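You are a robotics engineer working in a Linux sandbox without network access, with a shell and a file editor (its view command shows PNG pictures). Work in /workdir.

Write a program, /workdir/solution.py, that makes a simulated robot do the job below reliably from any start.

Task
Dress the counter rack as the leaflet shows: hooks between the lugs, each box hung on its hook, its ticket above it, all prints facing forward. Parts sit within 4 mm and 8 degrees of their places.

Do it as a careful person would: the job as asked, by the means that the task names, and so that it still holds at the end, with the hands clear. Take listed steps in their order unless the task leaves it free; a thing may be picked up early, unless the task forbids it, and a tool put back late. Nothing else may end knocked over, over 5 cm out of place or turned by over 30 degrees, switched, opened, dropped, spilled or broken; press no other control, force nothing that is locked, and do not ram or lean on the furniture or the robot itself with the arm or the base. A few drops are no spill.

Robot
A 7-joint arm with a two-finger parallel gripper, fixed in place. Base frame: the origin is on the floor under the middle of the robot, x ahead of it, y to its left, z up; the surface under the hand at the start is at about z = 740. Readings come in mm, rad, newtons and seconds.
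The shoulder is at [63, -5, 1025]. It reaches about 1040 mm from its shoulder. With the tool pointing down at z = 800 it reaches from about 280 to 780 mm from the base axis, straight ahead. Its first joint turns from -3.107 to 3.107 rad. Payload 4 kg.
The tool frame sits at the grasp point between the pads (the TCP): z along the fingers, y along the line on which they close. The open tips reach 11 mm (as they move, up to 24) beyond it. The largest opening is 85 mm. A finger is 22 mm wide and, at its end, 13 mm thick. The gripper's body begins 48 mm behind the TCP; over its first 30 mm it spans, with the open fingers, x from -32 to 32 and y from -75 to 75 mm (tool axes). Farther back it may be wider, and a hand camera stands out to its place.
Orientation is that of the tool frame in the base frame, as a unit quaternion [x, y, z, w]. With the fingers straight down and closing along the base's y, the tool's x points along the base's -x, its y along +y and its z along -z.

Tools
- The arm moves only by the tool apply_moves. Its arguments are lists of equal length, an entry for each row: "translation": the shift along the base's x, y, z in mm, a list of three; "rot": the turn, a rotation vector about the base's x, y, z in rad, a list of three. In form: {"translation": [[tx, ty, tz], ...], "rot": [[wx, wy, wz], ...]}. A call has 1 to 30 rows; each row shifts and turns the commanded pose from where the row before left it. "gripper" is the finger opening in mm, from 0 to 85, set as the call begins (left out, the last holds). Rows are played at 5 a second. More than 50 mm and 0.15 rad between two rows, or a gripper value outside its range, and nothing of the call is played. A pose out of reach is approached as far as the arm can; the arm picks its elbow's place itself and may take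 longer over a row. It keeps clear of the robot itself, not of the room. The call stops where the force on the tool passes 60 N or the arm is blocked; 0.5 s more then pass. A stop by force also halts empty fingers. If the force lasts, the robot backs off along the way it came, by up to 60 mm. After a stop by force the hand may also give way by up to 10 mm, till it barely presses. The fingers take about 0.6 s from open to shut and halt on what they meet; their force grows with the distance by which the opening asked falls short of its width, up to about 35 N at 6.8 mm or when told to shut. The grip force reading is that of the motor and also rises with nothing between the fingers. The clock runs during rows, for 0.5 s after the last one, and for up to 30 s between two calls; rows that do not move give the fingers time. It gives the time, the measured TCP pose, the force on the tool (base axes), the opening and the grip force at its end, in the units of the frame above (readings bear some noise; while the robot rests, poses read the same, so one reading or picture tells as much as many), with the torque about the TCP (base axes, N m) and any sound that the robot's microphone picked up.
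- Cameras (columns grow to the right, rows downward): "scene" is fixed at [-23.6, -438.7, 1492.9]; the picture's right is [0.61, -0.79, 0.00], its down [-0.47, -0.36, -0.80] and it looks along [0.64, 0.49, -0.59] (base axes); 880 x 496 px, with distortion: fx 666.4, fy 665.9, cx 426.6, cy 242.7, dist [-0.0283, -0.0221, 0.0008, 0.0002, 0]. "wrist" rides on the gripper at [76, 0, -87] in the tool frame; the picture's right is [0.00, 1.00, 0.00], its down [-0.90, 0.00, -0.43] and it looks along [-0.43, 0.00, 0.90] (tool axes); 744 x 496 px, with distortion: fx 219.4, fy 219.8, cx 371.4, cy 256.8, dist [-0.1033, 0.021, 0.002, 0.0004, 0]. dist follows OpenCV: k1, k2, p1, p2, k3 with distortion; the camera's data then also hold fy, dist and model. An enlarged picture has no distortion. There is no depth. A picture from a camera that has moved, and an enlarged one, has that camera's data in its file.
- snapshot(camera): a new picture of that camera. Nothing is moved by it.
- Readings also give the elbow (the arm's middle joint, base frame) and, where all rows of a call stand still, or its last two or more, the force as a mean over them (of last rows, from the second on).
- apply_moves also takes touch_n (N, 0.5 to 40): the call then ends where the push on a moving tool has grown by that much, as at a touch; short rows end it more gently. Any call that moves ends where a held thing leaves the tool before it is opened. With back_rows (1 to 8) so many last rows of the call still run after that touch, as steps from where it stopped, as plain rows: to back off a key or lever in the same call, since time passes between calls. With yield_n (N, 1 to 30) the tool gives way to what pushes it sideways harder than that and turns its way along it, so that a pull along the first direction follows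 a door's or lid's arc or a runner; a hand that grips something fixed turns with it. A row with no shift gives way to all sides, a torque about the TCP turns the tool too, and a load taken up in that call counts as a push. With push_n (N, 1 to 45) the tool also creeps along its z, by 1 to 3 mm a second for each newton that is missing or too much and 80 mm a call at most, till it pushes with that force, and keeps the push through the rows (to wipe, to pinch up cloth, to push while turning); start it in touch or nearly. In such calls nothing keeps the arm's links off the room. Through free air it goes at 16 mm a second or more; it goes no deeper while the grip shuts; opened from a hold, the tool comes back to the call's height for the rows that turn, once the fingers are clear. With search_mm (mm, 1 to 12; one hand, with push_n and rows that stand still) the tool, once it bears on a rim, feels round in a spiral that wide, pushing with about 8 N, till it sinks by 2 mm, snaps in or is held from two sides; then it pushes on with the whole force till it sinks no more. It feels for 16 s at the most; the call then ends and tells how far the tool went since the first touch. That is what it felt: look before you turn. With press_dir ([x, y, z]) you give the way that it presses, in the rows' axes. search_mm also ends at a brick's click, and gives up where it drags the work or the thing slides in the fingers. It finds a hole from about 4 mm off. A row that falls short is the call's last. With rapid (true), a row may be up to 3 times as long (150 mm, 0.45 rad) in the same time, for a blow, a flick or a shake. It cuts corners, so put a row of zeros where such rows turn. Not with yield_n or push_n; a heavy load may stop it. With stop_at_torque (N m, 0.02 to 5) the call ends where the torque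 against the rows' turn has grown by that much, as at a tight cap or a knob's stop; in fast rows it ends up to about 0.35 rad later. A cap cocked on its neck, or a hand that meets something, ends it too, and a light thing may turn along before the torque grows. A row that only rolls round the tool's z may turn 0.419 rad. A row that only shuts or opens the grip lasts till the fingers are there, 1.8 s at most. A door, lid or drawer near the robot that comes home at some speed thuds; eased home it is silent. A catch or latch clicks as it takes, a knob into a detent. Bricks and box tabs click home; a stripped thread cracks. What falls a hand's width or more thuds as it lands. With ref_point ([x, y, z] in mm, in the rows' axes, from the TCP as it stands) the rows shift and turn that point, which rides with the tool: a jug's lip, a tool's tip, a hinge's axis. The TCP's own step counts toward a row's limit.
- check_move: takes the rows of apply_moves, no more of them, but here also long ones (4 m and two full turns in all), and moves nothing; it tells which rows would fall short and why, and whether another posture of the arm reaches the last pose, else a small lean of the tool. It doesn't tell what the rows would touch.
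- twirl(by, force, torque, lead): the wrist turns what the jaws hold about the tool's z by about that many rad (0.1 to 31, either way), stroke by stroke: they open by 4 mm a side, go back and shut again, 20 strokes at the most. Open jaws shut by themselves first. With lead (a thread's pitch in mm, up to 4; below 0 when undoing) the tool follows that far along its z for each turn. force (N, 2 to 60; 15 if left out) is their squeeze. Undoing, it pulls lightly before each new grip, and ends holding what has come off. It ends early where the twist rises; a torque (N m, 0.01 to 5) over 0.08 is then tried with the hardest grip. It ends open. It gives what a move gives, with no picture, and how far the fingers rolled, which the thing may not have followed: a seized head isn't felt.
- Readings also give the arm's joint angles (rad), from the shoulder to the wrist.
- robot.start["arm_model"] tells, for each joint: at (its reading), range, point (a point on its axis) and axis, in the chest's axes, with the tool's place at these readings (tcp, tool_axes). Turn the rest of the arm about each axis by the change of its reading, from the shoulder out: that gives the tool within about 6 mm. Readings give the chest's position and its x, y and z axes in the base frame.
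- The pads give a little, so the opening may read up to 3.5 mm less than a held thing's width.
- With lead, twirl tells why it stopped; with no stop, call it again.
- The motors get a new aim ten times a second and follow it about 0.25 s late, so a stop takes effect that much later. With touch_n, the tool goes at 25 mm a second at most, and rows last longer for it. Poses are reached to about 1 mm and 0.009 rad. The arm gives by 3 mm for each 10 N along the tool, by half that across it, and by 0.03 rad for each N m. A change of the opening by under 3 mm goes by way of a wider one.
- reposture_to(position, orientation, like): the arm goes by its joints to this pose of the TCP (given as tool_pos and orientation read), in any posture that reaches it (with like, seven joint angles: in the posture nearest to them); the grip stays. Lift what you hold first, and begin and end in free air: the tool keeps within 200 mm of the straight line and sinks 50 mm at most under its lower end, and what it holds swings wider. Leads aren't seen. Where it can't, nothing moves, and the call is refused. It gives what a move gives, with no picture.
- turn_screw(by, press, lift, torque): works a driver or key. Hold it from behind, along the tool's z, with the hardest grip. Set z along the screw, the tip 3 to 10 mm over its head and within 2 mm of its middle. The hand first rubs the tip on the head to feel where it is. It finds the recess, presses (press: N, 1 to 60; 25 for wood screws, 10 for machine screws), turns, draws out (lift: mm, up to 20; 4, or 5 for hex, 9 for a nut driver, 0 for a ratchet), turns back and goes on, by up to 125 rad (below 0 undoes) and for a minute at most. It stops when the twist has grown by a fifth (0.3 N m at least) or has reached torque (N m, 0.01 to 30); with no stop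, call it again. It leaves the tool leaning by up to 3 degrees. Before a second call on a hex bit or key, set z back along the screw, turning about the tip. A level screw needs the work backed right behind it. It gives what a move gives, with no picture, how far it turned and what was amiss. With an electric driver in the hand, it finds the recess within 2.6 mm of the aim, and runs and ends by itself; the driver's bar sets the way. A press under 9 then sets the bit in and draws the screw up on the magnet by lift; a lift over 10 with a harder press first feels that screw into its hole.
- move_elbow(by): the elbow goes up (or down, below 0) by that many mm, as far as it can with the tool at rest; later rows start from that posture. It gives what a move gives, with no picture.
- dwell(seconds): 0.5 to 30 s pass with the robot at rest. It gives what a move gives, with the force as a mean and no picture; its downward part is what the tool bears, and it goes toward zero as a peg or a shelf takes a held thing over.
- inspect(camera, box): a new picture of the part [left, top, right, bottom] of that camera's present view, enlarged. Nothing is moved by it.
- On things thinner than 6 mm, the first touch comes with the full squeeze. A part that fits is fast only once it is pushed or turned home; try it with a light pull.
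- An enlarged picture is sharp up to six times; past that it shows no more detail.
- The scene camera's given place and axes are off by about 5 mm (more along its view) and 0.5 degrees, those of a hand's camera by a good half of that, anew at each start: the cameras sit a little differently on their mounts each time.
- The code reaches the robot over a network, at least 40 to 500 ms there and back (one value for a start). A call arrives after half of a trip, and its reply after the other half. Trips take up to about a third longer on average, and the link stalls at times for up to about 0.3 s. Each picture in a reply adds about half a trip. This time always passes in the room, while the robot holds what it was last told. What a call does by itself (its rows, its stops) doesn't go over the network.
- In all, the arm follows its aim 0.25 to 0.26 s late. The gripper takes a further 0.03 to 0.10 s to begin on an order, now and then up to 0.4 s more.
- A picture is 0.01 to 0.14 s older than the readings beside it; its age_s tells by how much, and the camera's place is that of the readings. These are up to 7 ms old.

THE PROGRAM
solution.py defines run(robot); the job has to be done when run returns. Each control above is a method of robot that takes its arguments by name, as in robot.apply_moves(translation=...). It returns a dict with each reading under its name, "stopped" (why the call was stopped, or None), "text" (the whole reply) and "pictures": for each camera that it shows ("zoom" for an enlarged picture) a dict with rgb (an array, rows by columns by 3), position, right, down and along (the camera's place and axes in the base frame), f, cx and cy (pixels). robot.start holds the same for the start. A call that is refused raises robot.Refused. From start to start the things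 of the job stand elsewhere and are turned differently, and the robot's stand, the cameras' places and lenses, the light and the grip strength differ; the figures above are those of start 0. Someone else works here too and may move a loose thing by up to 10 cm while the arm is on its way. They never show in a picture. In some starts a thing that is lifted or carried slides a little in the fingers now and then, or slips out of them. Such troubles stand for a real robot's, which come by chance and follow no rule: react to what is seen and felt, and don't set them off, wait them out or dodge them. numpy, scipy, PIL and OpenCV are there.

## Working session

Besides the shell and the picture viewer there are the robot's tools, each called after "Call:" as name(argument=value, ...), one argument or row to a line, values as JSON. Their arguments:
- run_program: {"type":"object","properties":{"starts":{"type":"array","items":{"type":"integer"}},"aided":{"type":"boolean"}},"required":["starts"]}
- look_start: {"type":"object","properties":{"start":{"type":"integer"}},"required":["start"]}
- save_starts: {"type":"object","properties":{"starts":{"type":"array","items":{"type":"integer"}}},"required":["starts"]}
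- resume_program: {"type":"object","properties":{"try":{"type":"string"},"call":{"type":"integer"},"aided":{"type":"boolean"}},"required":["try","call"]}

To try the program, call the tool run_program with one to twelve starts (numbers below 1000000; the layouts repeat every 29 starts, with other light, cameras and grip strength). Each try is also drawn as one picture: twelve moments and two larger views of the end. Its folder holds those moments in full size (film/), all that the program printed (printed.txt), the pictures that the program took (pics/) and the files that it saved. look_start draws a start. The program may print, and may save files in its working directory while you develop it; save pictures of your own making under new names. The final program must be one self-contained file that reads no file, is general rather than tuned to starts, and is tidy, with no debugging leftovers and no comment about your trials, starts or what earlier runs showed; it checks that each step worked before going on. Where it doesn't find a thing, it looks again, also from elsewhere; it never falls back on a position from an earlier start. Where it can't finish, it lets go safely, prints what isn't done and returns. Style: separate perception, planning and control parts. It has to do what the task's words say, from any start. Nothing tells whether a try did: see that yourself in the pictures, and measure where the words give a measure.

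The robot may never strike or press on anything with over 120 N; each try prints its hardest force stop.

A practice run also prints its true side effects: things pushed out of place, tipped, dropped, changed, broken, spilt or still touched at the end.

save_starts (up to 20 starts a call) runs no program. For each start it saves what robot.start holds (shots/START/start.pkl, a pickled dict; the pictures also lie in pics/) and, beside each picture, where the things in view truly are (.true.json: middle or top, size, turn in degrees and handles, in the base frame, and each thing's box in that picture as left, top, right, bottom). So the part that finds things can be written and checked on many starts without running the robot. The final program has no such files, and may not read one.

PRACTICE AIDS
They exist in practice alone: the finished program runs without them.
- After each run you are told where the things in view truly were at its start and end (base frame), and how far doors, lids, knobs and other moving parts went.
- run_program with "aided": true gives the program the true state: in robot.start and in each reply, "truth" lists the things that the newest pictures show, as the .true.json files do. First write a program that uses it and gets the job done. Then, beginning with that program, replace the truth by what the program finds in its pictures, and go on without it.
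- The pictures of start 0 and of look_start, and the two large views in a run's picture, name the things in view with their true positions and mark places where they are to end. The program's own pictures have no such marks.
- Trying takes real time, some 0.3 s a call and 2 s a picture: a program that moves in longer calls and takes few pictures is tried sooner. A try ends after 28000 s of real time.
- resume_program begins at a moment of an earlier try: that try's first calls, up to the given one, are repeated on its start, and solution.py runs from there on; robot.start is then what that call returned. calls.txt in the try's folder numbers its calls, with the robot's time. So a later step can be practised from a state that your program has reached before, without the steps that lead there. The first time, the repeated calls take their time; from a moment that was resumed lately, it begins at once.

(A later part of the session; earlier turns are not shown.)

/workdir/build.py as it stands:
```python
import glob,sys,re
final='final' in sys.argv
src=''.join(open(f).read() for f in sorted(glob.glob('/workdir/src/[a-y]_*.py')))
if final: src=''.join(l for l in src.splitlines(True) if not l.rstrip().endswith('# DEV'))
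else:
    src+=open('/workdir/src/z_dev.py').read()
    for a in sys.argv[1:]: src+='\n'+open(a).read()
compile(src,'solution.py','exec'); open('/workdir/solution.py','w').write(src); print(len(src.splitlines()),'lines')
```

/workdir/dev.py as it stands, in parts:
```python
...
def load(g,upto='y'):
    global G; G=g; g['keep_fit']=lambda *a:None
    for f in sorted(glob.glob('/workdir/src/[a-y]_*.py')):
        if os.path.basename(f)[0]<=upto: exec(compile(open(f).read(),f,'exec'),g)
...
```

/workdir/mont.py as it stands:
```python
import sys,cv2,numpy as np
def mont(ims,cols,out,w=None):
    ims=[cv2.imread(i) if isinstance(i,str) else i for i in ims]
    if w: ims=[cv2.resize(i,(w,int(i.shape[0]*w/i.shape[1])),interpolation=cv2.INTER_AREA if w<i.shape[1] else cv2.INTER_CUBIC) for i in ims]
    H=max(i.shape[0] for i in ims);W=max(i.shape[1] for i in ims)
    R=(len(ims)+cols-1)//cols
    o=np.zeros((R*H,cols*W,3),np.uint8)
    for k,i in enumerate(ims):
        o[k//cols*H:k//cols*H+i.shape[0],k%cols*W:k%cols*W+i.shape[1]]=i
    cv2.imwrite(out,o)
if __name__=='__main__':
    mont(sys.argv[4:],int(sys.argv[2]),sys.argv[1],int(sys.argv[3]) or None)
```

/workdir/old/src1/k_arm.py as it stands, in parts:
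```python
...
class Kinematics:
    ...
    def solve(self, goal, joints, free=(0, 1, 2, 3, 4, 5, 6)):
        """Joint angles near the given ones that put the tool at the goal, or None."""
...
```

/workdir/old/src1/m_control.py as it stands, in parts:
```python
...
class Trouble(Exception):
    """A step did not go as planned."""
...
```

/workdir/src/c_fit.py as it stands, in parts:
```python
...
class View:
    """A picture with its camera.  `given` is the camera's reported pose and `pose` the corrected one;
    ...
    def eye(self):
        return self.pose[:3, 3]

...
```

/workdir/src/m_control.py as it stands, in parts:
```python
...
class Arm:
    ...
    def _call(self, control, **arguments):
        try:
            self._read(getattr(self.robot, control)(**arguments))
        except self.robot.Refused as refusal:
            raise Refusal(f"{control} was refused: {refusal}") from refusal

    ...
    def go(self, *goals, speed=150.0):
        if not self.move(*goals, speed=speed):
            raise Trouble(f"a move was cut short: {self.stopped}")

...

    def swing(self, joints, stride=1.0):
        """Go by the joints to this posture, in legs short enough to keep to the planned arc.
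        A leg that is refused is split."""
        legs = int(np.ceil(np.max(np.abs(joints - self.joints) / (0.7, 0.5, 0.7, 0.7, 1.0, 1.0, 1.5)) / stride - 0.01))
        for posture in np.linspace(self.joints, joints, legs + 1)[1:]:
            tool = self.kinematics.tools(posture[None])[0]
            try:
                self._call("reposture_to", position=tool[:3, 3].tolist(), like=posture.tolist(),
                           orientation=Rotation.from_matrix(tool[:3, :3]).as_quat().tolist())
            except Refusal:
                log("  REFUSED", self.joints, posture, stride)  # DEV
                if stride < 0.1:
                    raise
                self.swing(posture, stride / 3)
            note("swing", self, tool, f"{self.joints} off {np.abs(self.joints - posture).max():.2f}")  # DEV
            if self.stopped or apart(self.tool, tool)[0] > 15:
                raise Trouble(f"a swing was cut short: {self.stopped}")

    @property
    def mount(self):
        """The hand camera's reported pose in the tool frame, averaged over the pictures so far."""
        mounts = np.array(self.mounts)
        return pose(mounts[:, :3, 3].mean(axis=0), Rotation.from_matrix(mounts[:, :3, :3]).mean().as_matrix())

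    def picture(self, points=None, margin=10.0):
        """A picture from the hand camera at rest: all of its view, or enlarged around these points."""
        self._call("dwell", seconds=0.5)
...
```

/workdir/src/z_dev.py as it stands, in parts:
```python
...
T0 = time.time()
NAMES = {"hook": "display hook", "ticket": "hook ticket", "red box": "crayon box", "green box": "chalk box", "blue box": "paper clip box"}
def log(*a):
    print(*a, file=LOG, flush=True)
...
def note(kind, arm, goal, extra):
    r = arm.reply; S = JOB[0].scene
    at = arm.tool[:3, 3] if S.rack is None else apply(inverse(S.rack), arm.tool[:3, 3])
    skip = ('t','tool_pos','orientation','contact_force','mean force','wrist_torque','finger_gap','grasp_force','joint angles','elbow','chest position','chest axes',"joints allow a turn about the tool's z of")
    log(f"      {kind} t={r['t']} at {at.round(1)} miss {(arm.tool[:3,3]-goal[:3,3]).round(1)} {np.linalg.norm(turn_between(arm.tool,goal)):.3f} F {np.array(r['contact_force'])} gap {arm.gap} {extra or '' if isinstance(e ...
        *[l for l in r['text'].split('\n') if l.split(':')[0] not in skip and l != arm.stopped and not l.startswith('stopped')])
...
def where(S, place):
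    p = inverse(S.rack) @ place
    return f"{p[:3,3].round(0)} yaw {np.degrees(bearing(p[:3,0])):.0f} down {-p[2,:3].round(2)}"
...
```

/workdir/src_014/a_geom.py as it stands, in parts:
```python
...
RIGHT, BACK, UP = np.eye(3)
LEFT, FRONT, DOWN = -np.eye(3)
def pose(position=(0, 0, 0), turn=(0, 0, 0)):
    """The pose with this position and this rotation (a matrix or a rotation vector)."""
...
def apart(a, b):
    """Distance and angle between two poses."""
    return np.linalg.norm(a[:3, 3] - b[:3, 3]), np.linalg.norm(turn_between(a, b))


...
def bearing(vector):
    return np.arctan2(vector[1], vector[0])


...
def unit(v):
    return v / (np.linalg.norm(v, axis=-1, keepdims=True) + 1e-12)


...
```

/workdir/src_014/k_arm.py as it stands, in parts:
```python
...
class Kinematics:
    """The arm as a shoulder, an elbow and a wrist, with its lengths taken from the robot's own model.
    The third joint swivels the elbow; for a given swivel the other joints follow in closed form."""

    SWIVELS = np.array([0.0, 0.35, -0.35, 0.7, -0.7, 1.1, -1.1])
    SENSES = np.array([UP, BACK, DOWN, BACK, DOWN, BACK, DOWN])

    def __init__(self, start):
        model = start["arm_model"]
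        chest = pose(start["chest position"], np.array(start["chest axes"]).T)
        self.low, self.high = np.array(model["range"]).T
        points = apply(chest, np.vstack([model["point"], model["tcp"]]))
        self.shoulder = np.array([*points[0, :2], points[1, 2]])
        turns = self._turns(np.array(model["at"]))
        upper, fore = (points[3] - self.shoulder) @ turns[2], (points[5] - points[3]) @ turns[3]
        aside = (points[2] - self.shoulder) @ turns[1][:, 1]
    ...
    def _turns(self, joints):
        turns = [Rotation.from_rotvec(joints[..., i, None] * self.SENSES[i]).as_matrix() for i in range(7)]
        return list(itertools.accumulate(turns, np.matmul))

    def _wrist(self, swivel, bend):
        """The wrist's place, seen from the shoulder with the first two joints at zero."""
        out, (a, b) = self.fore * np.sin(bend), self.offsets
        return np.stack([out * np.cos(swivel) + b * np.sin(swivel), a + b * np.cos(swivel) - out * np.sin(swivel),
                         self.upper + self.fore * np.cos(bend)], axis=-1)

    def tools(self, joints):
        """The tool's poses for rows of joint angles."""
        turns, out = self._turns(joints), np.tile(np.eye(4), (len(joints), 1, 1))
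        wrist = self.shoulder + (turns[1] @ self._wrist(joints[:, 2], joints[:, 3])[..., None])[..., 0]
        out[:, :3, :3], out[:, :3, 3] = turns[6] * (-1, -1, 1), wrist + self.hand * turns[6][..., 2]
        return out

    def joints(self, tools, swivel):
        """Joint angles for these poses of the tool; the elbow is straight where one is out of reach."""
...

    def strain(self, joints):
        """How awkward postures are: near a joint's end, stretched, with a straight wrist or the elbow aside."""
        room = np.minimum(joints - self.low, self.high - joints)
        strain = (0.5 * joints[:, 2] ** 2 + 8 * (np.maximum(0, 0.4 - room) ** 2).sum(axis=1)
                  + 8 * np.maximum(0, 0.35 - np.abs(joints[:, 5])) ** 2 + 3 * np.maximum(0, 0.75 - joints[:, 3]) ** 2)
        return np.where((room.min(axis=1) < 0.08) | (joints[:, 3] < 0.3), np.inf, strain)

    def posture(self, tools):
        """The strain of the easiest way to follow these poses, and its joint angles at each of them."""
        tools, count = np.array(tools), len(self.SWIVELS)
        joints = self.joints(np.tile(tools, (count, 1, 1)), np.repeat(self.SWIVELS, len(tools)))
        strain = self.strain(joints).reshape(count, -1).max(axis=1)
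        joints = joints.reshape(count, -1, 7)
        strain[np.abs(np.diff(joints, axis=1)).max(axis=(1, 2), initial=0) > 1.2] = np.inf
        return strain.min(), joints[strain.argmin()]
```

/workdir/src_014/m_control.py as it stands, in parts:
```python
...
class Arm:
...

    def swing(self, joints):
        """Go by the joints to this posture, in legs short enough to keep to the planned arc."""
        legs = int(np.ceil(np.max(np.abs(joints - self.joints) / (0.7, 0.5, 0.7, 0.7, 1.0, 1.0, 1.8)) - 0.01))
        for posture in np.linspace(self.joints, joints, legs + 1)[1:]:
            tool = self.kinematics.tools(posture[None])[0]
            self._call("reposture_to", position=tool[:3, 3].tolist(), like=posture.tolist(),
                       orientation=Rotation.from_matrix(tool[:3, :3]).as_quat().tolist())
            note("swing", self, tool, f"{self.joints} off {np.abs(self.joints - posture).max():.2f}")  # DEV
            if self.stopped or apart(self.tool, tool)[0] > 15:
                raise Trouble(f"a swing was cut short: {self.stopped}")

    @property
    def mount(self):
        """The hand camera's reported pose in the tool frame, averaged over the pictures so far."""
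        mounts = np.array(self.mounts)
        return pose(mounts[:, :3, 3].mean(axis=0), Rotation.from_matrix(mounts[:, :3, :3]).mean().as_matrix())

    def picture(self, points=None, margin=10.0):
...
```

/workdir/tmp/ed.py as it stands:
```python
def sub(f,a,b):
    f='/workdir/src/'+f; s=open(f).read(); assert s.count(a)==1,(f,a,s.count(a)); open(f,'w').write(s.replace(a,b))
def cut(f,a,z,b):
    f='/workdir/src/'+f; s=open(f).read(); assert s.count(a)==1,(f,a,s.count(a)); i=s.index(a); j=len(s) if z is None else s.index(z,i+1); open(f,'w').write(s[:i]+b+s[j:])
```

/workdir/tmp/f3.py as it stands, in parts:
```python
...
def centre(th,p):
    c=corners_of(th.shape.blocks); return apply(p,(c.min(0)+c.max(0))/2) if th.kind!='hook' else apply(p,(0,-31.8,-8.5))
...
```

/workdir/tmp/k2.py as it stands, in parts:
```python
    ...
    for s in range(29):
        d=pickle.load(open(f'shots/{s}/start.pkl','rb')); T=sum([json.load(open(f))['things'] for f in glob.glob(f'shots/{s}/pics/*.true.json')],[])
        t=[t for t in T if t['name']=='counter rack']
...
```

View /workdir/tmp/m.jpg

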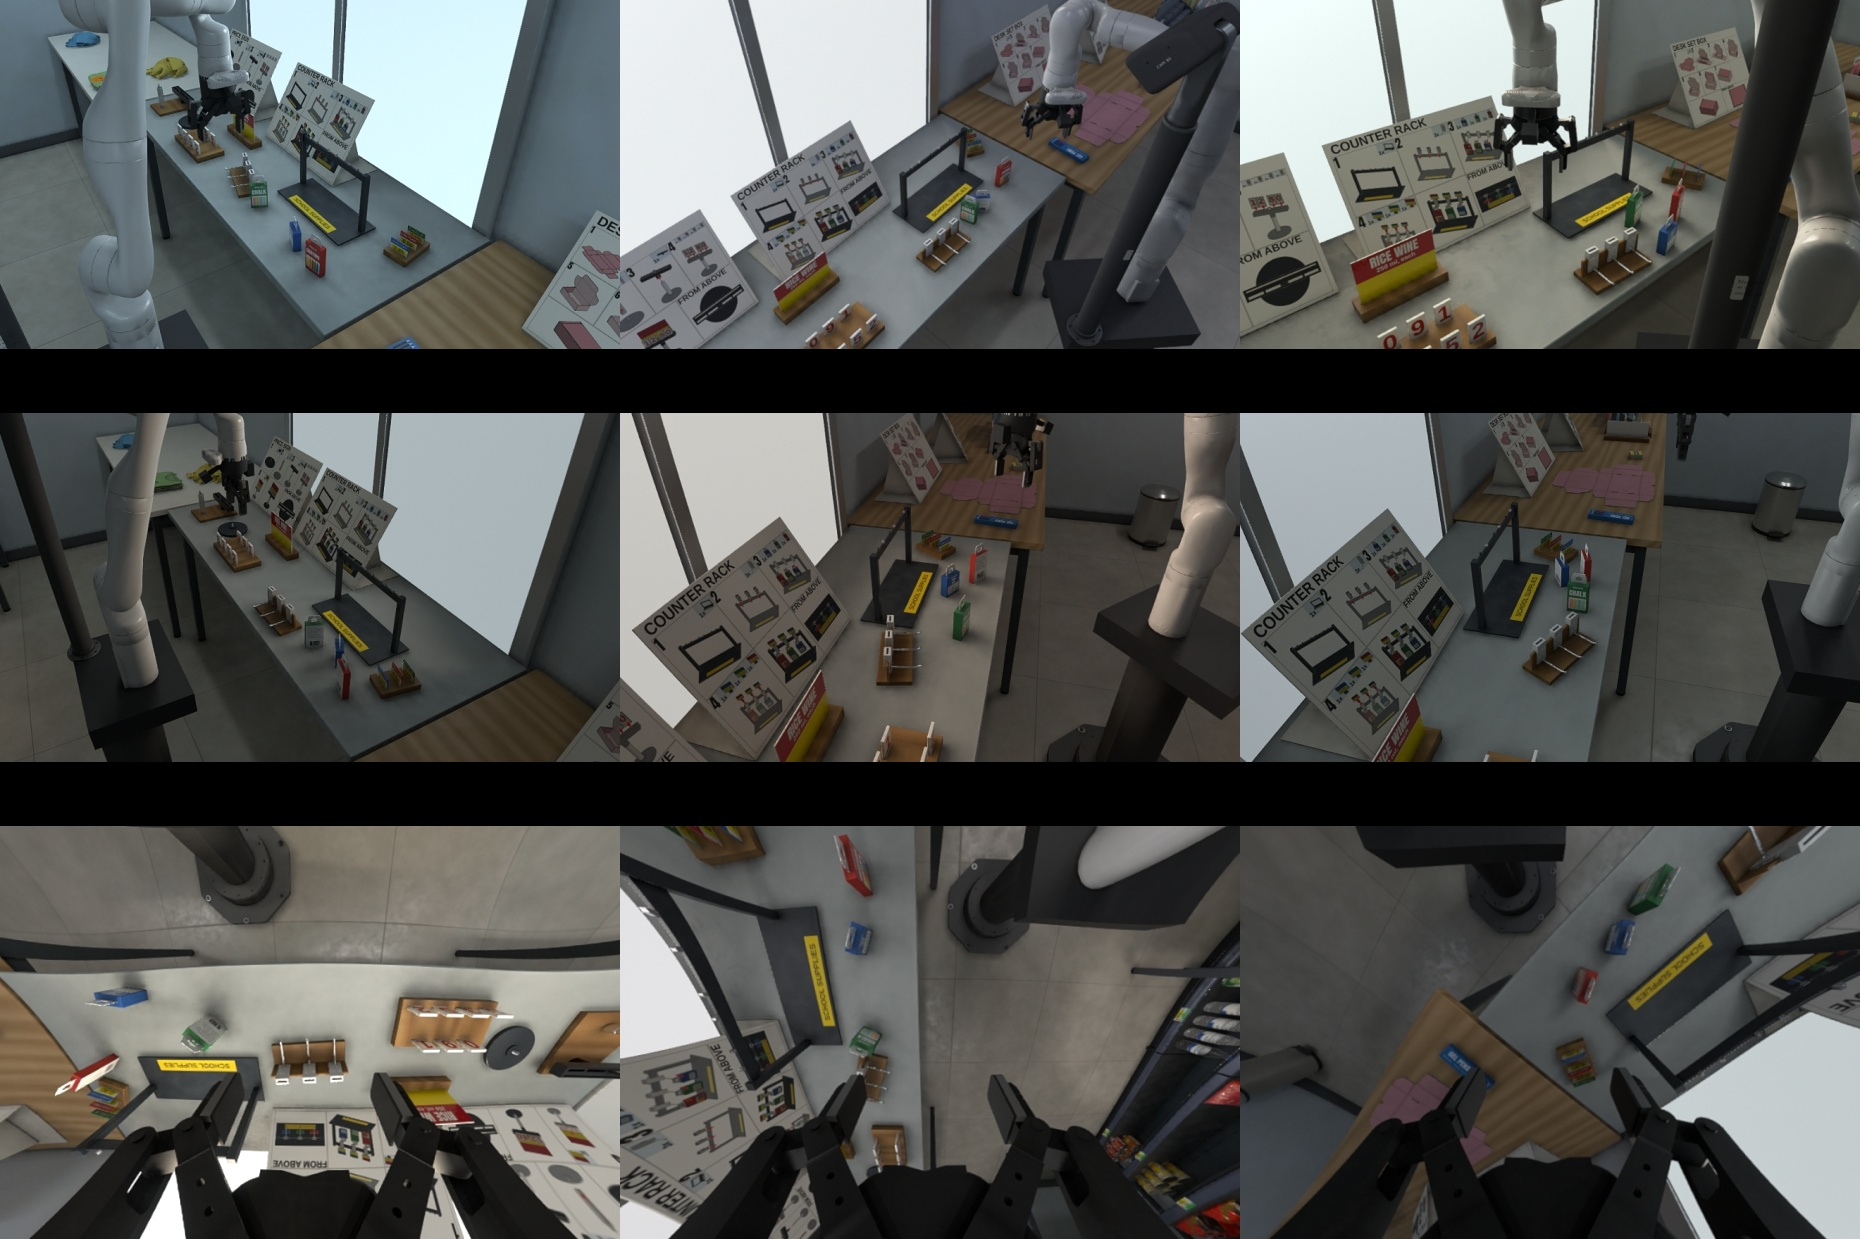

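```bash
cd /workdir && cat > tmp/t3.py <<'EOF'
import sys; sys.path.insert(0,'/workdir')
from dev import *
load(globals(),'k')
for s in range(29):
    s0=pickle.load(open(f'shots/{s}/start.pkl','rb')); K=Kinematics(s0)
    T=json.load(open(f'shots/{s}/pics/000_scene.true.json'))['things']
    b=[(np.degrees(bearing(np.array(t['centre'])-K.shoulder)),np.linalg.norm((np.array(t['centre'])-K.shoulder)[:2])) for t in T if t['name'] in('display hook','hook ticket') or 'box' in t['name']]
    print(s,K.shoulder.round(),np.round(max(b)),np.round(min(b)),np.round(s0['joint angles'][:4],2))
ims=[]
for s,box in ((9,(600,0,880,496)),(10,(600,0,880,496)),(25,(0,0,280,496)),(19,(600,0,880,496)),(26,(600,0,880,496)),(18,(600,0,880,496))):
    im=cv2.imread(f'shots/{s}/pics/000_scene.png'); im=(255*(im/255.)**.6).astype(np.uint8)
    for x in range(0,880,50): cv2.line(im,(x,0),(x,8),(0,0,255),1); cv2.putText(im,str(x),(x-10,20),0,.3,(0,0,255),1)
    for y in range(50,496,50): cv2.line(im,(box[0],y),(box[0]+8,y),(0,0,255),1); cv2.putText(im,str(y),(box[0]+10,y+3),0,.3,(0,0,255),1)
    ims.append(im[box[1]:box[3],box[0]:box[2]])
cv2.imwrite('tmp/m.jpg',np.hstack(ims))
EOF
python3 tmp/t3.py
```

```text
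0 [  60.    0. 1025.] [ 36. 636.] [-20. 748.] [ 0.57  0.52 -0.16  1.26]
1 [  60.   -0. 1025.] [ 66. 616.] [ 11. 623.] [0.22 0.2  0.6  1.46]
2 [  60.    0. 1025.] [ 84. 492.] [ 24. 499.] [1.46 0.33 0.08 1.4 ]
3 [  60.   -0. 1025.] [ 80. 510.] [  9. 457.] [ 1.17  0.09 -0.    1.58]
4 [  60.    0. 1025.] [-42. 738.] [-93. 656.] [-0.88  0.26  0.03  1.48]
5 [  60.    0. 1025.] [ 33. 579.] [-27. 580.] [-0.01  0.22  0.51  1.44]
6 [  60.    0. 1025.] [ 63. 448.] [  5. 650.] [ 0.33  0.42 -0.36  1.14]
7 [  60.   -0. 1025.] [ 50. 675.] [ -9. 601.] [ 0.96  0.06 -0.    1.6 ]
8 [  60.   -0. 1025.] [-17. 550.] [-71. 496.] [0.32 0.25 0.62 1.36]
9 [  60.    0. 1025.] [ 78. 546.] [ 30. 768.] [ 0.84  0.05 -0.01  1.57]
10 [  60.    0. 1025.] [ 52. 358.] [  1. 648.] [ 1.05  0.42 -0.01  1.43]
11 [  60.   -0. 1025.] [ 34. 617.] [-23. 615.] [-0.43  0.46  0.38  1.29]
12 [  60.   -0. 1025.] [-17. 665.] [-66. 718.] [-0.85  0.26  0.    1.46]
13 [  60.    0. 1025.] [ 87. 585.] [ 26. 621.] [ 0.    0.3  -0.64  1.57]
14 [  60.    0. 1025.] [ 39. 675.] [-14. 595.] [-0.01  0.22  0.5   1.44]
15 [  60.    0. 1025.] [ 85. 542.] [ 22. 608.] [-0.13  0.27 -0.65  1.39]
16 [  60.   -0. 1025.] [ 46. 603.] [-11. 722.] [1.04 0.31 0.04 1.37]
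17 [  60.    0. 1025.] [ 45. 677.] [-10. 630.] [ 1.07  0.28 -0.02  1.38]
18 [  60.    0. 1025.] [ 63. 485.] [  1. 665.] [-0.33  0.4  -1.09  1.46]
19 [  60.    0. 1025.] [ 75. 466.] [  8. 539.] [ 0.26  0.5  -0.46  1.32]
20 [  60.    0. 1025.] [ 77. 494.] [ 12. 562.] [1.54 0.33 0.15 1.37]
21 [  60.   -0. 1025.] [ 30. 685.] [-11. 732.] [-0.03  0.22  0.32  1.51]
22 [  60.    0. 1025.] [ 43. 691.] [-11. 710.] [0.4  0.21 0.74 1.6 ]
23 [  60.   -0. 1025.] [ 38. 555.] [-17. 553.] [-0.46  0.6  -0.92  1.37]
24 [  60.   -0. 1025.] [ 46. 598.] [-10. 499.] [ 0.43  0.03 -0.15  1.58]
25 [  60.   -0. 1025.] [ 14. 413.] [-35. 523.] [ 0.05  0.31 -0.58  1.48]
26 [  60.    0. 1025.] [ 74. 482.] [  7. 575.] [-0.05  0.42 -0.71  1.51]
27 [  60.   -0. 1025.] [-11. 692.] [-63. 584.] [ 2.19 -0.76  1.42  1.61]
28 [  60.   -0. 1025.] [ 48. 418.] [  5. 641.] [0.13 0.21 0.39 1.46]
```

View /workdir/tmp/m.jpg

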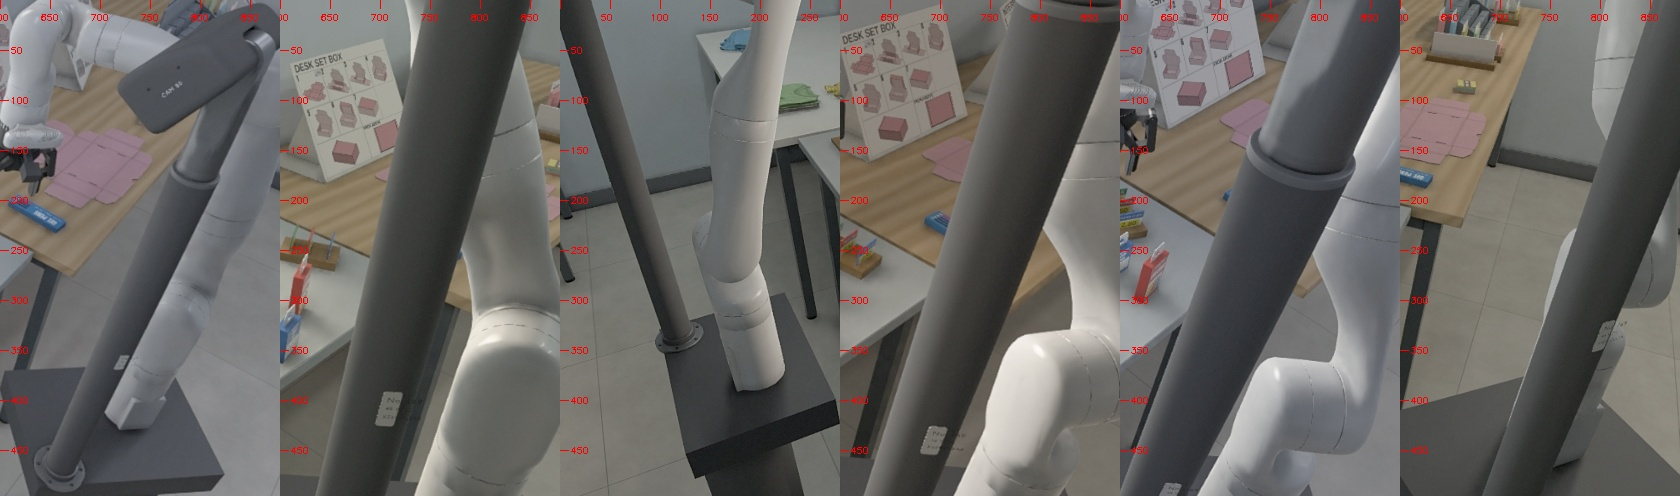

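```bash
cd /workdir && cat > tmp/t4.py <<'EOF'
import sys; sys.path.insert(0,'/workdir')
from dev import *
load(globals(),'k')
def ray(s,u,v):
    p=pickle.load(open(f'shots/{s}/start.pkl','rb'))['pictures']['scene']; V=View(p)
    x=cv2.undistortPoints(np.array([[[u,v]]],float),np.array([[V.focal[0],0,V.centre[0]],[0,V.focal[1],V.centre[1]],[0,0,1]]),V.lens).ravel()
    return V.eye,unit(V.pose[:3,:3]@[*x,1])
def meet(*R):
    A=sum(np.eye(3)-np.outer(d,d) for e,d in R); b=sum((np.eye(3)-np.outer(d,d))@e for e,d in R); p=np.linalg.solve(A,b); return p,[round(np.linalg.norm(np.cross(p-e,d)),1) for e,d in R]
base,_=meet(ray(9,660,465),ray(25,120,338)); print(base,_)
for s,u,v in ((9,796,172),(26,782,158),(9,858,35),(25,15,0),(10,800,0)):
    print(s,u,v,meet(ray(s,u,v),(base,UP)))
for uv in ((718,92),(755,133),(795,65),(870,10)):
    e,d=ray(9,*uv); print(uv,[ (e+d*(z-e[2])/d[2]).round() for z in (1440,1480,1520)])
s0=pickle.load(open('shots/2/start.pkl','rb')); K=Kinematics(s0)
def elbow(q):
    t=K._turns(np.array(q,float)); return K.shoulder+t[1]@[0,K.offsets[0],K.upper]
print(K.upper,K.fore,K.offsets,K.hand)
for q in ([1.58,.16,-.12,1.79,.44,.95,-1.13],[1.53,.16,-.17,1.79,.45,.95,-1.13],[1.28,-.01,-.23,1.99,.39,.85,-.93],[1.29,.08,-.32,1.89,.43,.9,-1.04],[1.2,-.28,-.15,2.12,0,0,0],[1.28,-.55,.02,2.24,0,0,0],[1.46,.33,.08,1.4,0,0,0],[1.54,.33,.15,1.37,0,0,0],[2.19,-.76,1.42,1.61,0,0,0],[1.79,.25,0,1.69,0,0,0]): print(q[:4],elbow(q).round())
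print(s0['elbow'])
EOF
python3 tmp/t4.py; grep -E "swing" runs/014_start2/log.txt | grep -oE "\[ ?1\.[3-9][^]]*\] off.*" | head -20
```

```text
[-56.76 161.1  747.04] [np.float64(5.7), np.float64(5.7)]
9 796 172 (array([ -55.24,  163.04, 1407.58]), [np.float64(2.5), np.float64(2.5)])
26 782 158 (array([ -53.5 ,  167.35, 1398.02]), [np.float64(7.1), np.float64(7.1)])
9 858 35 (array([ -55.5 ,  162.7 , 1574.49]), [np.float64(2.0), np.float64(2.0)])
25 15 0 (array([ -55.97,  161.14, 1385.98]), [np.float64(0.8), np.float64(0.8)])
10 800 0 (array([ -55.12,  164.85, 1366.03]), [np.float64(4.1), np.float64(4.1)])
(718, 92) [array([  71.,  218., 1440.]), array([   3.,  257., 1480.]), array([ -65.,  295., 1520.])]
(755, 133) [array([ -21.,  211., 1440.]), array([ -80.,  250., 1480.]), array([-139.,  289., 1520.])]
(795, 65) [array([ 136.,   86., 1440.]), array([  62.,  137., 1480.]), array([ -12.,  189., 1520.])]
(870, 10) [array([ 309., -123., 1440.]), array([ 218.,  -52., 1480.]), array([ 128.,   20., 1520.])]
420.78592498551166 314.3939467062147 (np.float64(-11.72748889026483), np.float64(12.817357987256905)) 309.50001516150115
[1.58, 0.16, -0.12, 1.79] [  71.   67. 1440.]
[1.53, 0.16, -0.17, 1.79] [  75.   67. 1440.]
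[1.28, -0.01, -0.23, 1.99] [  70.   -7. 1445.]
[1.29, 0.08, -0.32, 1.89] [  81.   29. 1444.]
[1.2, -0.28, -0.15, 2.12] [  29. -113. 1429.]
[1.28, -0.55, 0.02, 2.24] [   8. -214. 1383.]
[1.46, 0.33, 0.08, 1.4] [  87.  134. 1423.]
[1.54, 0.33, 0.15, 1.37] [  76.  136. 1423.]
[2.19, -0.76, 1.42, 1.61] [ 238. -229. 1330.]
[1.79, 0.25, 0, 1.69] [  49.  104. 1432.]
[79.9, 134.9, 1425.3]
[ 1.56  0.13 -0.12  2.23  0.86  1.03 -2.18] off 0.12 
[ 1.35  0.57 -0.    1.49 -0.    1.07 -1.76] off 0.01 
[ 1.43  0.56 -0.02  1.35 -0.    1.22 -1.86] off 0.02 
[ 1.59  0.58  0.01  1.87  1.06  1.24 -2.4 ] off 0.01 
[ 1.32 -0.01 -0.18  1.99  0.39  0.85 -0.93] off 0.18 
[ 1.36  0.36  0.    1.98  0.37  1.1  -1.23] off 0.00 
[ 1.34 -0.01 -0.16  1.99  0.38  0.85 -0.92] off 0.17 
[ 1.34 -0.01 -0.16  1.99  0.38  0.85 -0.92] off 0.17 
[ 1.32 -0.01 -0.19  1.99  0.39  0.85 -0.93] off 0.19 
[ 1.4   0.49 -0.03  1.62  0.63  1.58  0.76] off 0.03 
[ 1.43  0.25 -0.03  2.05  0.26  1.21 -1.26] off 0.03 
[ 1.44  0.58  0.22  1.7   0.46  1.39 -1.14] off 0.00 
[ 1.32  0.25  0.15  1.87  0.38  1.19 -1.3 ] off 0.02 
```

```bash
cd /workdir && cat > tmp/e5.py <<'EOF'
import sys; sys.path.insert(0,'/workdir/tmp')
from ed import *
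cut('k_arm.py','    def strain(self','    def posture','''    def mast_room(self, joints):
        """How far the upper arm and the forearm stay from the robot's own camera mast, seen from above."""
        turn = self._turns(joints)[1]
        elbow = turn[:, :2] @ (0, self.offsets[0], self.upper)
        wrist = (turn @ self._wrist(joints[:, 2], joints[:, 3])[..., None])[:, :2, 0]
        points = np.concatenate([np.linspace(0 * elbow, elbow, 9), np.linspace(elbow, wrist, 9)])
        return np.linalg.norm(points - self.MAST, axis=-1).min(axis=0)

    def strain(self, joints):
        """How awkward postures are: near a joint's end or the mast, stretched, with a straight wrist
        or the elbow aside."""
        room, mast_room = np.minimum(joints - self.low, self.high - joints), self.mast_room(joints)
        strain = (0.5 * joints[:, 2] ** 2 + 8 * (np.maximum(0, 0.4 - room) ** 2).sum(axis=1)
                  + 8 * np.maximum(0, 0.35 - np.abs(joints[:, 5])) ** 2 + 3 * np.maximum(0, 0.75 - joints[:, 3]) ** 2
                  + 0.002 * np.maximum(0, 155 - mast_room) ** 2)
        return np.where((room.min(axis=1) < 0.08) | (joints[:, 3] < 0.3) | (mast_room < 120), np.inf, strain)

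''')
sub('k_arm.py','    SENSES = np.array([UP, BACK, DOWN, BACK, DOWN, BACK, DOWN])\n','    SENSES = np.array([UP, BACK, DOWN, BACK, DOWN, BACK, DOWN])\n    MAST = np.array([-115.0, 162.0])        # seen from the shoulder\n')
cut('m_control.py','    def swing(self','    @property','''    def swing(self, joints):
        """Go by the joints to this posture, in legs short enough to keep to the planned arc.
        Where a leg is refused, the tool follows the arc in straight pieces."""
        legs = int(np.ceil(np.max(np.abs(joints - self.joints) / (0.7, 0.5, 0.7, 0.7, 1.0, 1.0, 1.5)) - 0.01))
        for posture in np.linspace(self.joints, joints, legs + 1)[1:]:
            *arc, tool = self.kinematics.tools(np.linspace(self.joints, posture, 6)[1:])
            try:
                self._call("reposture_to", position=tool[:3, 3].tolist(), like=posture.tolist(),
                           orientation=Rotation.from_matrix(tool[:3, :3]).as_quat().tolist())
            except Refusal:
                log("  REFUSED", self.joints, posture)  # DEV
                self.go(*arc, tool)
            note("swing", self, tool, f"{self.joints} off {np.abs(self.joints - posture).max():.2f}")  # DEV
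            if self.stopped or apart(self.tool, tool)[0] > 15:
                raise Trouble(f"a swing was cut short: {self.stopped}")

''')
EOF
python3 tmp/e5.py; cat > tmp/t4.py <<'EOF'
import sys; sys.path.insert(0,'/workdir')
from dev import *
load(globals(),'k')
s0=pickle.load(open('shots/2/start.pkl','rb')); K=Kinematics(s0)
Q=np.array([[1.58,.16,-.12,1.79,.44,.95,-1.13],[1.53,.16,-.17,1.79,.45,.95,-1.13],[1.28,-.01,-.23,1.99,.39,.85,-.93],[1.59,.58,.01,1.87,1,1,0],[1.56,.13,-.12,2.23,.86,1.03,-2.18],[1.79,.25,0,1.69,.45,1,-1.21]])
print(K.mast_room(Q),K.strain(Q)); print(K.posture(K.tools(Q[-1:])))
EOF
python3 tmp/t4.py; cat tmp/p1.py | head -50; grep END runs/020*/log.txt
```

```text
[107.37 110.34 128.64 120.87 106.29  85.74] [ inf  inf 1.42 2.33  inf  inf]
(np.float64(0.6050000000000001), array([[ 1.04,  0.45, -1.1 ,  1.67,  0.89,  1.25, -1.57]]))
# grip families and planning on true layouts
import sys; sys.path.insert(0,'/workdir')
from dev import *; load(globals(),'l')
C=pickle.load(open('tmp/calib.pkl','rb')); K=Kinematics(pickle.load(open('shots/0/start.pkl','rb')))
NAME={'red box':'crayon box','green box':'chalk box','blue box':'paper clip box'}
def truth_scene(rack,T):
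    S=Scene(); S.rack=rack
    def uniq(name):
        o=[]
        for t in T:
            if t['name']==name and all(np.linalg.norm(np.subtract(t['centre'],u['centre']))>10 for u in o): o.append(t)
        return o
    for b in S.boxes:
        t=uniq(NAME[b.name]); h=BOX_SIZES[b.paint][2]
        if t: b.place=tpose(t[0],(0,0,(h+26)/2-26))
    for h,t in zip(S.hooks,uniq('display hook')): h.place=tpose(t,(0,31.8,8.5))
    for h,t in zip(S.tickets,uniq('hook ticket')): h.place=tpose(t,(0,0,-11))
    for t in uniq('hook holder'): S.holders[0].place=tpose(t,(0,12.8,-28))
    for t in uniq('ticket holder'): S.holders[1].place=tpose(t,(0,0,-9))
    return S
def describe(tool):
    x=abs(tool[0,1])>.5; z=tool[:3,2]
    lean=np.degrees(np.arctan2(z[1] if x else z[0],-z[2])); side=np.sign((np.cross(tool[:3,0],z))[0 if x else 1])*(-1 if x else 1)
    return f"{'xy'[1-int(x)]}{lean:+.0f}{'+' if side>0 else '-'}"
if __name__=='__main__':
  S=Scene()
  for p in (S.hooks[0],S.boxes[0],S.tickets[0]):
    t0=time.time(); F=grips_on(p.kind,p.shape); print(p.kind,len(F),sum(len(f.tools) for f in F),f'{time.time()-t0:.1f}s')
  R=pickle.load(open('tmp/racks.pkl','rb'))
  for s in eval(sys.argv[1]):
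    T=sum([json.load(open(f))['things'] for f in glob.glob(f'shots/{s}/pics/*.true.json')],[])
    S=truth_scene(R[s],T); P=Planner(K,S); row=[]; t0=time.time()
    for p in S.parts:
        if p.place is not None:
            try:
                tr=P.transfer(p); row.append(describe(tr.tool)+('R' if tr.rest else ''))
                if len(sys.argv)>2: print(p.name,apply(tr.tool,(0,0,tip_reach(tr.width))))
            except Trouble as e: row.append('FAIL')
        else: row.append('?')
        p.place=S.goal(p); p.done=True
    print(s,*row,f'{time.time()-t0:.0f}s',flush=True)
runs/020_start0/log.txt:END 1401.2 real 1392 [('blue box', 7)]
runs/020_start5/log.txt:END 720.1 real 766 []
```

```bash
cd /workdir && cat > tmp/e6.py <<'EOF'
import sys; sys.path.insert(0,'/workdir/tmp')
from ed import *
sub('k_arm.py','155 - mast_room','140 - mast_room')
sub('k_arm.py','mast_room < 120','mast_room < 110')
EOF
python3 tmp/e6.py; sed -i 's/S=Scene(); S.rack=rack$/S=Scene(); S.rack=S.table=rack/' tmp/p1.py; timeout 500 python3 tmp/p1.py "[2,13,15,3,20,4,27]"; python3 build.py
```

```text
hook 102 5054 1.6s
box 88 1188 0.5s
ticket 64 7340 1.2s
2 y+0+ y+0+ y+0+ x+11+ x+11+ x+11- x+23+ x+23+ x+23+ 14s
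13 y+0+ y+0+ y+0+ x+11+ x+11+ x+11+ x+23+ x+23+ x+23+ 14s
15 y+0+ y+0+ y+0+ x+23+ x+23+ x+23+ x+23+ x+23+ x+23+ 14s
3 y+0+ y+0+ y+0+ x+11+ x+11+ x+23+ x+23+ x+23+ x+23+ 14s
20 y+0+ y+0+ y+0+ x+23+ x+11+ x+23+ x+23+ x+23+ x+23+ 13s
4 y-34- y-23- y-11- x+11+ x+23+ x+23+ x+23+ x+23+ x+23+ 13s
27 x+23+ x+23+ x+23+ x+23+ x+23+ x+11+ x+23+ x+23+ x+23+ 13s
1927 lines
```

Call:
run_program(
  starts=[13,27,8,12,1,3],
  aided=true,
)

```text
start 13: the program ran to its end; ended at 661 s after 369 calls; force stops 0; side effects: none; picture: runs/022_start13/film.png
truly, at the start (base frame, mm): display hook middle [88.0, 584.0, 787.0], turned -38.0 degrees; crayon box middle [395.0, 251.0, 797.0], turned -16.0 degrees; hook ticket middle [589.0, 257.0, 770.0], turned -67.0 degrees; display hook middle [130.0, 550.0, 787.0], turned -38.0 degrees; chalk box middle [244.0, 353.0, 793.0], turned -23.0 degrees; hook ticket middle [619.0, 270.0, 770.0], turned -67.0 degrees; display hook middle [172.0, 517.0, 787.0], turned -38.0 degrees; paper clip box middle [315.0, 311.0, 784.0], turned -10.0 degrees; hook ticket middle [553.0, 242.0, 770.0], turned -67.0 degrees; ticket holder middle [587.0, 257.0, 749.0], turned -67.0 degrees; counter rack middle [406.0, 469.0, 835.0], turned -45.0 degrees; pen carton middle [608.0, -21.0, 748.0], turned 39.0 degrees
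truly, at the end (base frame, mm): display hook middle [399.0, 463.0, 915.0], turned -45.0 degrees; crayon box middle [334.0, 523.0, 849.0], turned -44.0 degrees; hook ticket middle [357.0, 546.0, 954.0], turned -45.0 degrees; display hook middle [336.0, 525.0, 915.0], turned -45.0 degrees; chalk box middle [395.0, 459.0, 853.0], turned -45.0 degrees; hook ticket middle [419.0, 484.0, 954.0], turned -45.0 degrees; display hook middle [462.0, 399.0, 915.0], turned -45.0 degrees; paper clip box middle [460.0, 396.0, 862.0], turned -44.0 degrees; hook ticket middle [483.0, 420.0, 954.0], turned -45.0 degrees; counter rack middle [406.0, 469.0, 835.0], turned -45.0 degrees; hook holder middle [142.0, 565.0, 768.0], turned -38.0 degrees
The rack is dressed.

start 27: the program ran to its end; ended at 1282 s after 593 calls; force stops 0; side effects: none; picture: runs/022_start27/film.png
truly, at the start (base frame, mm): display hook middle [740.0, -130.0, 787.0], turned -122.0 degrees; crayon box middle [327.0, -520.0, 797.0], turned -80.0 degrees; hook ticket middle [416.0, -584.0, 770.0], turned -143.0 degrees; display hook middle [712.0, -176.0, 787.0], turned -122.0 degrees; chalk box middle [539.0, -288.0, 793.0], turned 151.0 degrees; hook ticket middle [437.0, -611.0, 770.0], turned -143.0 degrees; display hook middle [684.0, -222.0, 787.0], turned -122.0 degrees; paper clip box middle [429.0, -315.0, 784.0], turned -128.0 degrees; hook ticket middle [393.0, -554.0, 770.0], turned -143.0 degrees; number two tile middle [783.0, 33.0, 776.0], turned -135.0 degrees; hook holder middle [728.0, -186.0, 768.0], turned -122.0 degrees
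truly, at the end (base frame, mm): display hook middle [632.0, -371.0, 915.0], turned -135.0 degrees; crayon box middle [630.0, -368.0, 849.0], turned -135.0 degrees; hook ticket middle [653.0, -392.0, 954.0], turned -135.0 degrees; display hook middle [568.0, -435.0, 915.0], turned -135.0 degrees; chalk box middle [565.0, -431.0, 853.0], turned -135.0 degrees; hook ticket middle [589.0, -455.0, 954.0], turned -135.0 degrees; display hook middle [505.0, -498.0, 915.0], turned -135.0 degrees; paper clip box middle [501.0, -494.0, 862.0], turned -135.0 degrees; hook ticket middle [525.0, -519.0, 954.0], turned -135.0 degrees; counter rack middle [575.0, -441.0, 835.0], turned -135.0 degrees
red ticket: the part slipped from the fingers; looking again
red ticket: the red ticket is not as it was seen before; looking again
The rack is dressed.

start 8: the program ran to its end; ended at 808 s after 450 calls; force stops 0; side effects: none; picture: runs/022_start8/film.png
truly, at the start (base frame, mm): display hook middle [586.0, -160.0, 787.0], turned -111.0 degrees; crayon box middle [223.0, -468.0, 797.0], turned -80.0 degrees; hook ticket middle [352.0, -678.0, 770.0], turned -153.0 degrees; display hook middle [567.0, -211.0, 787.0], turned -111.0 degrees; chalk box middle [391.0, -332.0, 793.0], turned 175.0 degrees; hook ticket middle [368.0, -708.0, 770.0], turned -153.0 degrees; display hook middle [548.0, -261.0, 787.0], turned -111.0 degrees; paper clip box middle [324.0, -413.0, 784.0], turned -147.0 degrees; hook ticket middle [335.0, -644.0, 770.0], turned -153.0 degrees; number two tile middle [677.0, -2.0, 776.0], turned -135.0 degrees; hook holder middle [585.0, -218.0, 768.0], turned -111.0 degrees; number five tile middle [713.0, 35.0, 776.0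], turned -135.0 degrees; number one tile middle [746.0, -35.0, 776.0], turned -135.0 degrees
truly, at the end (base frame, mm): display hook middle [527.0, -405.0, 915.0], turned -135.0 degrees; crayon box middle [524.0, -402.0, 849.0], turned -135.0 degrees; hook ticket middle [547.0, -426.0, 954.0], turned -135.0 degrees; display hook middle [399.0, -534.0, 915.0], turned -135.0 degrees; chalk box middle [460.0, -466.0, 853.0], turned -135.0 degrees; hook ticket middle [483.0, -490.0, 954.0], turned -135.0 degrees; display hook middle [463.0, -469.0, 915.0], turned -135.0 degrees; paper clip box middle [396.0, -531.0, 862.0], turned -134.0 degrees; hook ticket middle [420.0, -554.0, 954.0], turned -136.0 degrees; counter rack middle [469.0, -476.0, 835.0], turned -135.0 degrees; hook holder middle [587.0, -218.0, 768.0], turned -111.0 degrees
red ticket: no grip takes the red ticket from where it lies; looking again
red ticket: no grip takes the red ticket from where it lies; looking again
red ticket: no grip takes the red ticket from where it lies; looking again
The rack is dressed.

start 12: the program ran to its end; ended at 914 s after 420 calls; force stops 0; side effects: none; picture: runs/022_start12/film.png
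truly, at the start (base frame, mm): display hook middle [696.0, -192.0, 787.0], turned -121.0 degrees; crayon box middle [330.0, -417.0, 797.0], turned 13.0 degrees; hook ticket middle [340.0, -624.0, 770.0], turned -164.0 degrees; display hook middle [668.0, -239.0, 787.0], turned -121.0 degrees; chalk box middle [511.0, -244.0, 793.0], turned -148.0 degrees; hook ticket middle [350.0, -657.0, 770.0], turned -164.0 degrees; display hook middle [640.0, -285.0, 787.0], turned -121.0 degrees; paper clip box middle [434.0, -404.0, 784.0], turned -164.0 degrees; hook ticket middle [330.0, -588.0, 770.0], turned -164.0 degrees; counter rack middle [540.0, -476.0, 835.0], turned -135.0 degrees
truly, at the end (base frame, mm): display hook middle [598.0, -405.0, 915.0], turned -135.0 degrees; crayon box middle [594.0, -402.0, 849.0], turned -135.0 degrees; hook ticket middle [619.0, -426.0, 954.0], turned -135.0 degrees; display hook middle [470.0, -533.0, 915.0], turned -135.0 degrees; chalk box middle [531.0, -466.0, 853.0], turned -135.0 degrees; hook ticket middle [555.0, -489.0, 954.0], turned -135.0 degrees; display hook middle [534.0, -469.0, 915.0], turned -135.0 degrees; paper clip box middle [466.0, -530.0, 862.0], turned -135.0 degrees; hook ticket middle [491.0, -554.0, 954.0], turned -135.0 degrees; counter rack middle [540.0, -476.0, 835.0], turned -135.0 degrees
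The rack is dressed.

start 1: the program ran to its end; ended at 813 s after 412 calls; force stops 0; side effects: none; picture: runs/022_start1/film.png
truly, at the start (base frame, mm): display hook middle [314.0, 561.0, 787.0], turned -40.0 degrees; crayon box middle [554.0, 121.0, 797.0], turned -55.0 degrees; hook ticket middle [694.0, 151.0, 770.0], turned -37.0 degrees; display hook middle [356.0, 526.0, 787.0], turned -40.0 degrees; chalk box middle [415.0, 287.0, 793.0], turned -121.0 degrees; hook ticket middle [714.0, 178.0, 770.0], turned -37.0 degrees; display hook middle [397.0, 491.0, 787.0], turned -40.0 degrees; paper clip box middle [511.0, 180.0, 784.0], turned -39.0 degrees; hook ticket middle [671.0, 120.0, 770.0], turned -37.0 degrees
truly, at the end (base frame, mm): display hook middle [512.0, 420.0, 915.0], turned -45.0 degrees; crayon box middle [509.0, 417.0, 849.0], turned -45.0 degrees; hook ticket middle [533.0, 441.0, 954.0], turned -45.0 degrees; display hook middle [640.0, 292.0, 915.0], turned -45.0 degrees; chalk box middle [572.0, 351.0, 853.0], turned -45.0 degrees; hook ticket middle [597.0, 377.0, 954.0], turned -45.0 degrees; display hook middle [576.0, 356.0, 915.0], turned -45.0 degrees; paper clip box middle [636.0, 289.0, 862.0], turned -45.0 degrees; hook ticket middle [660.0, 314.0, 954.0], turned -45.0 degrees; counter rack middle [582.0, 363.0, 835.0], turned -45.0 degrees; ticket holder middle [693.0, 150.0, 749.0], turned -37.0 degrees
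The rack is dressed.

start 3: the program ran to its end; ended at 705 s after 394 calls; force stops 0; side effects: none; picture: runs/022_start3/film.png
truly, at the start (base frame, mm): display hook middle [148.0, 502.0, 787.0], turned -35.0 degrees; crayon box middle [511.0, 74.0, 797.0], turned -58.0 degrees; hook ticket middle [657.0, 187.0, 770.0], turned -13.0 degrees; display hook middle [193.0, 471.0, 787.0], turned -35.0 degrees; chalk box middle [274.0, 255.0, 793.0], turned -51.0 degrees; hook ticket middle [665.0, 220.0, 770.0], turned -13.0 degrees; display hook middle [237.0, 441.0, 787.0], turned -35.0 degrees; paper clip box middle [333.0, 284.0, 784.0], turned -132.0 degrees; hook ticket middle [648.0, 149.0, 770.0], turned -13.0 degrees; hook holder middle [204.0, 487.0, 768.0], turned -35.0 degrees; counter rack middle [441.0, 363.0, 835.0], turned -45.0 degrees
truly, at the end (base frame, mm): display hook middle [371.0, 420.0, 915.0], turned -45.0 degrees; crayon box middle [368.0, 417.0, 849.0], turned -45.0 degrees; hook ticket middle [391.0, 441.0, 954.0], turned -45.0 degrees; display hook middle [435.0, 356.0, 915.0], turned -45.0 degrees; chalk box middle [432.0, 353.0, 853.0], turned -45.0 degrees; hook ticket middle [456.0, 376.0, 954.0], turned -45.0 degrees; display hook middle [498.0, 293.0, 915.0], turned -45.0 degrees; paper clip box middle [495.0, 290.0, 862.0], turned -45.0 degrees; hook ticket middle [518.0, 314.0, 954.0], turned -45.0 degrees; counter rack middle [441.0, 363.0, 835.0], turned -45.0 degrees; hook holder middle [204.0, 488.0, 768.0], turned -34.0 degrees
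The rack is dressed.
```

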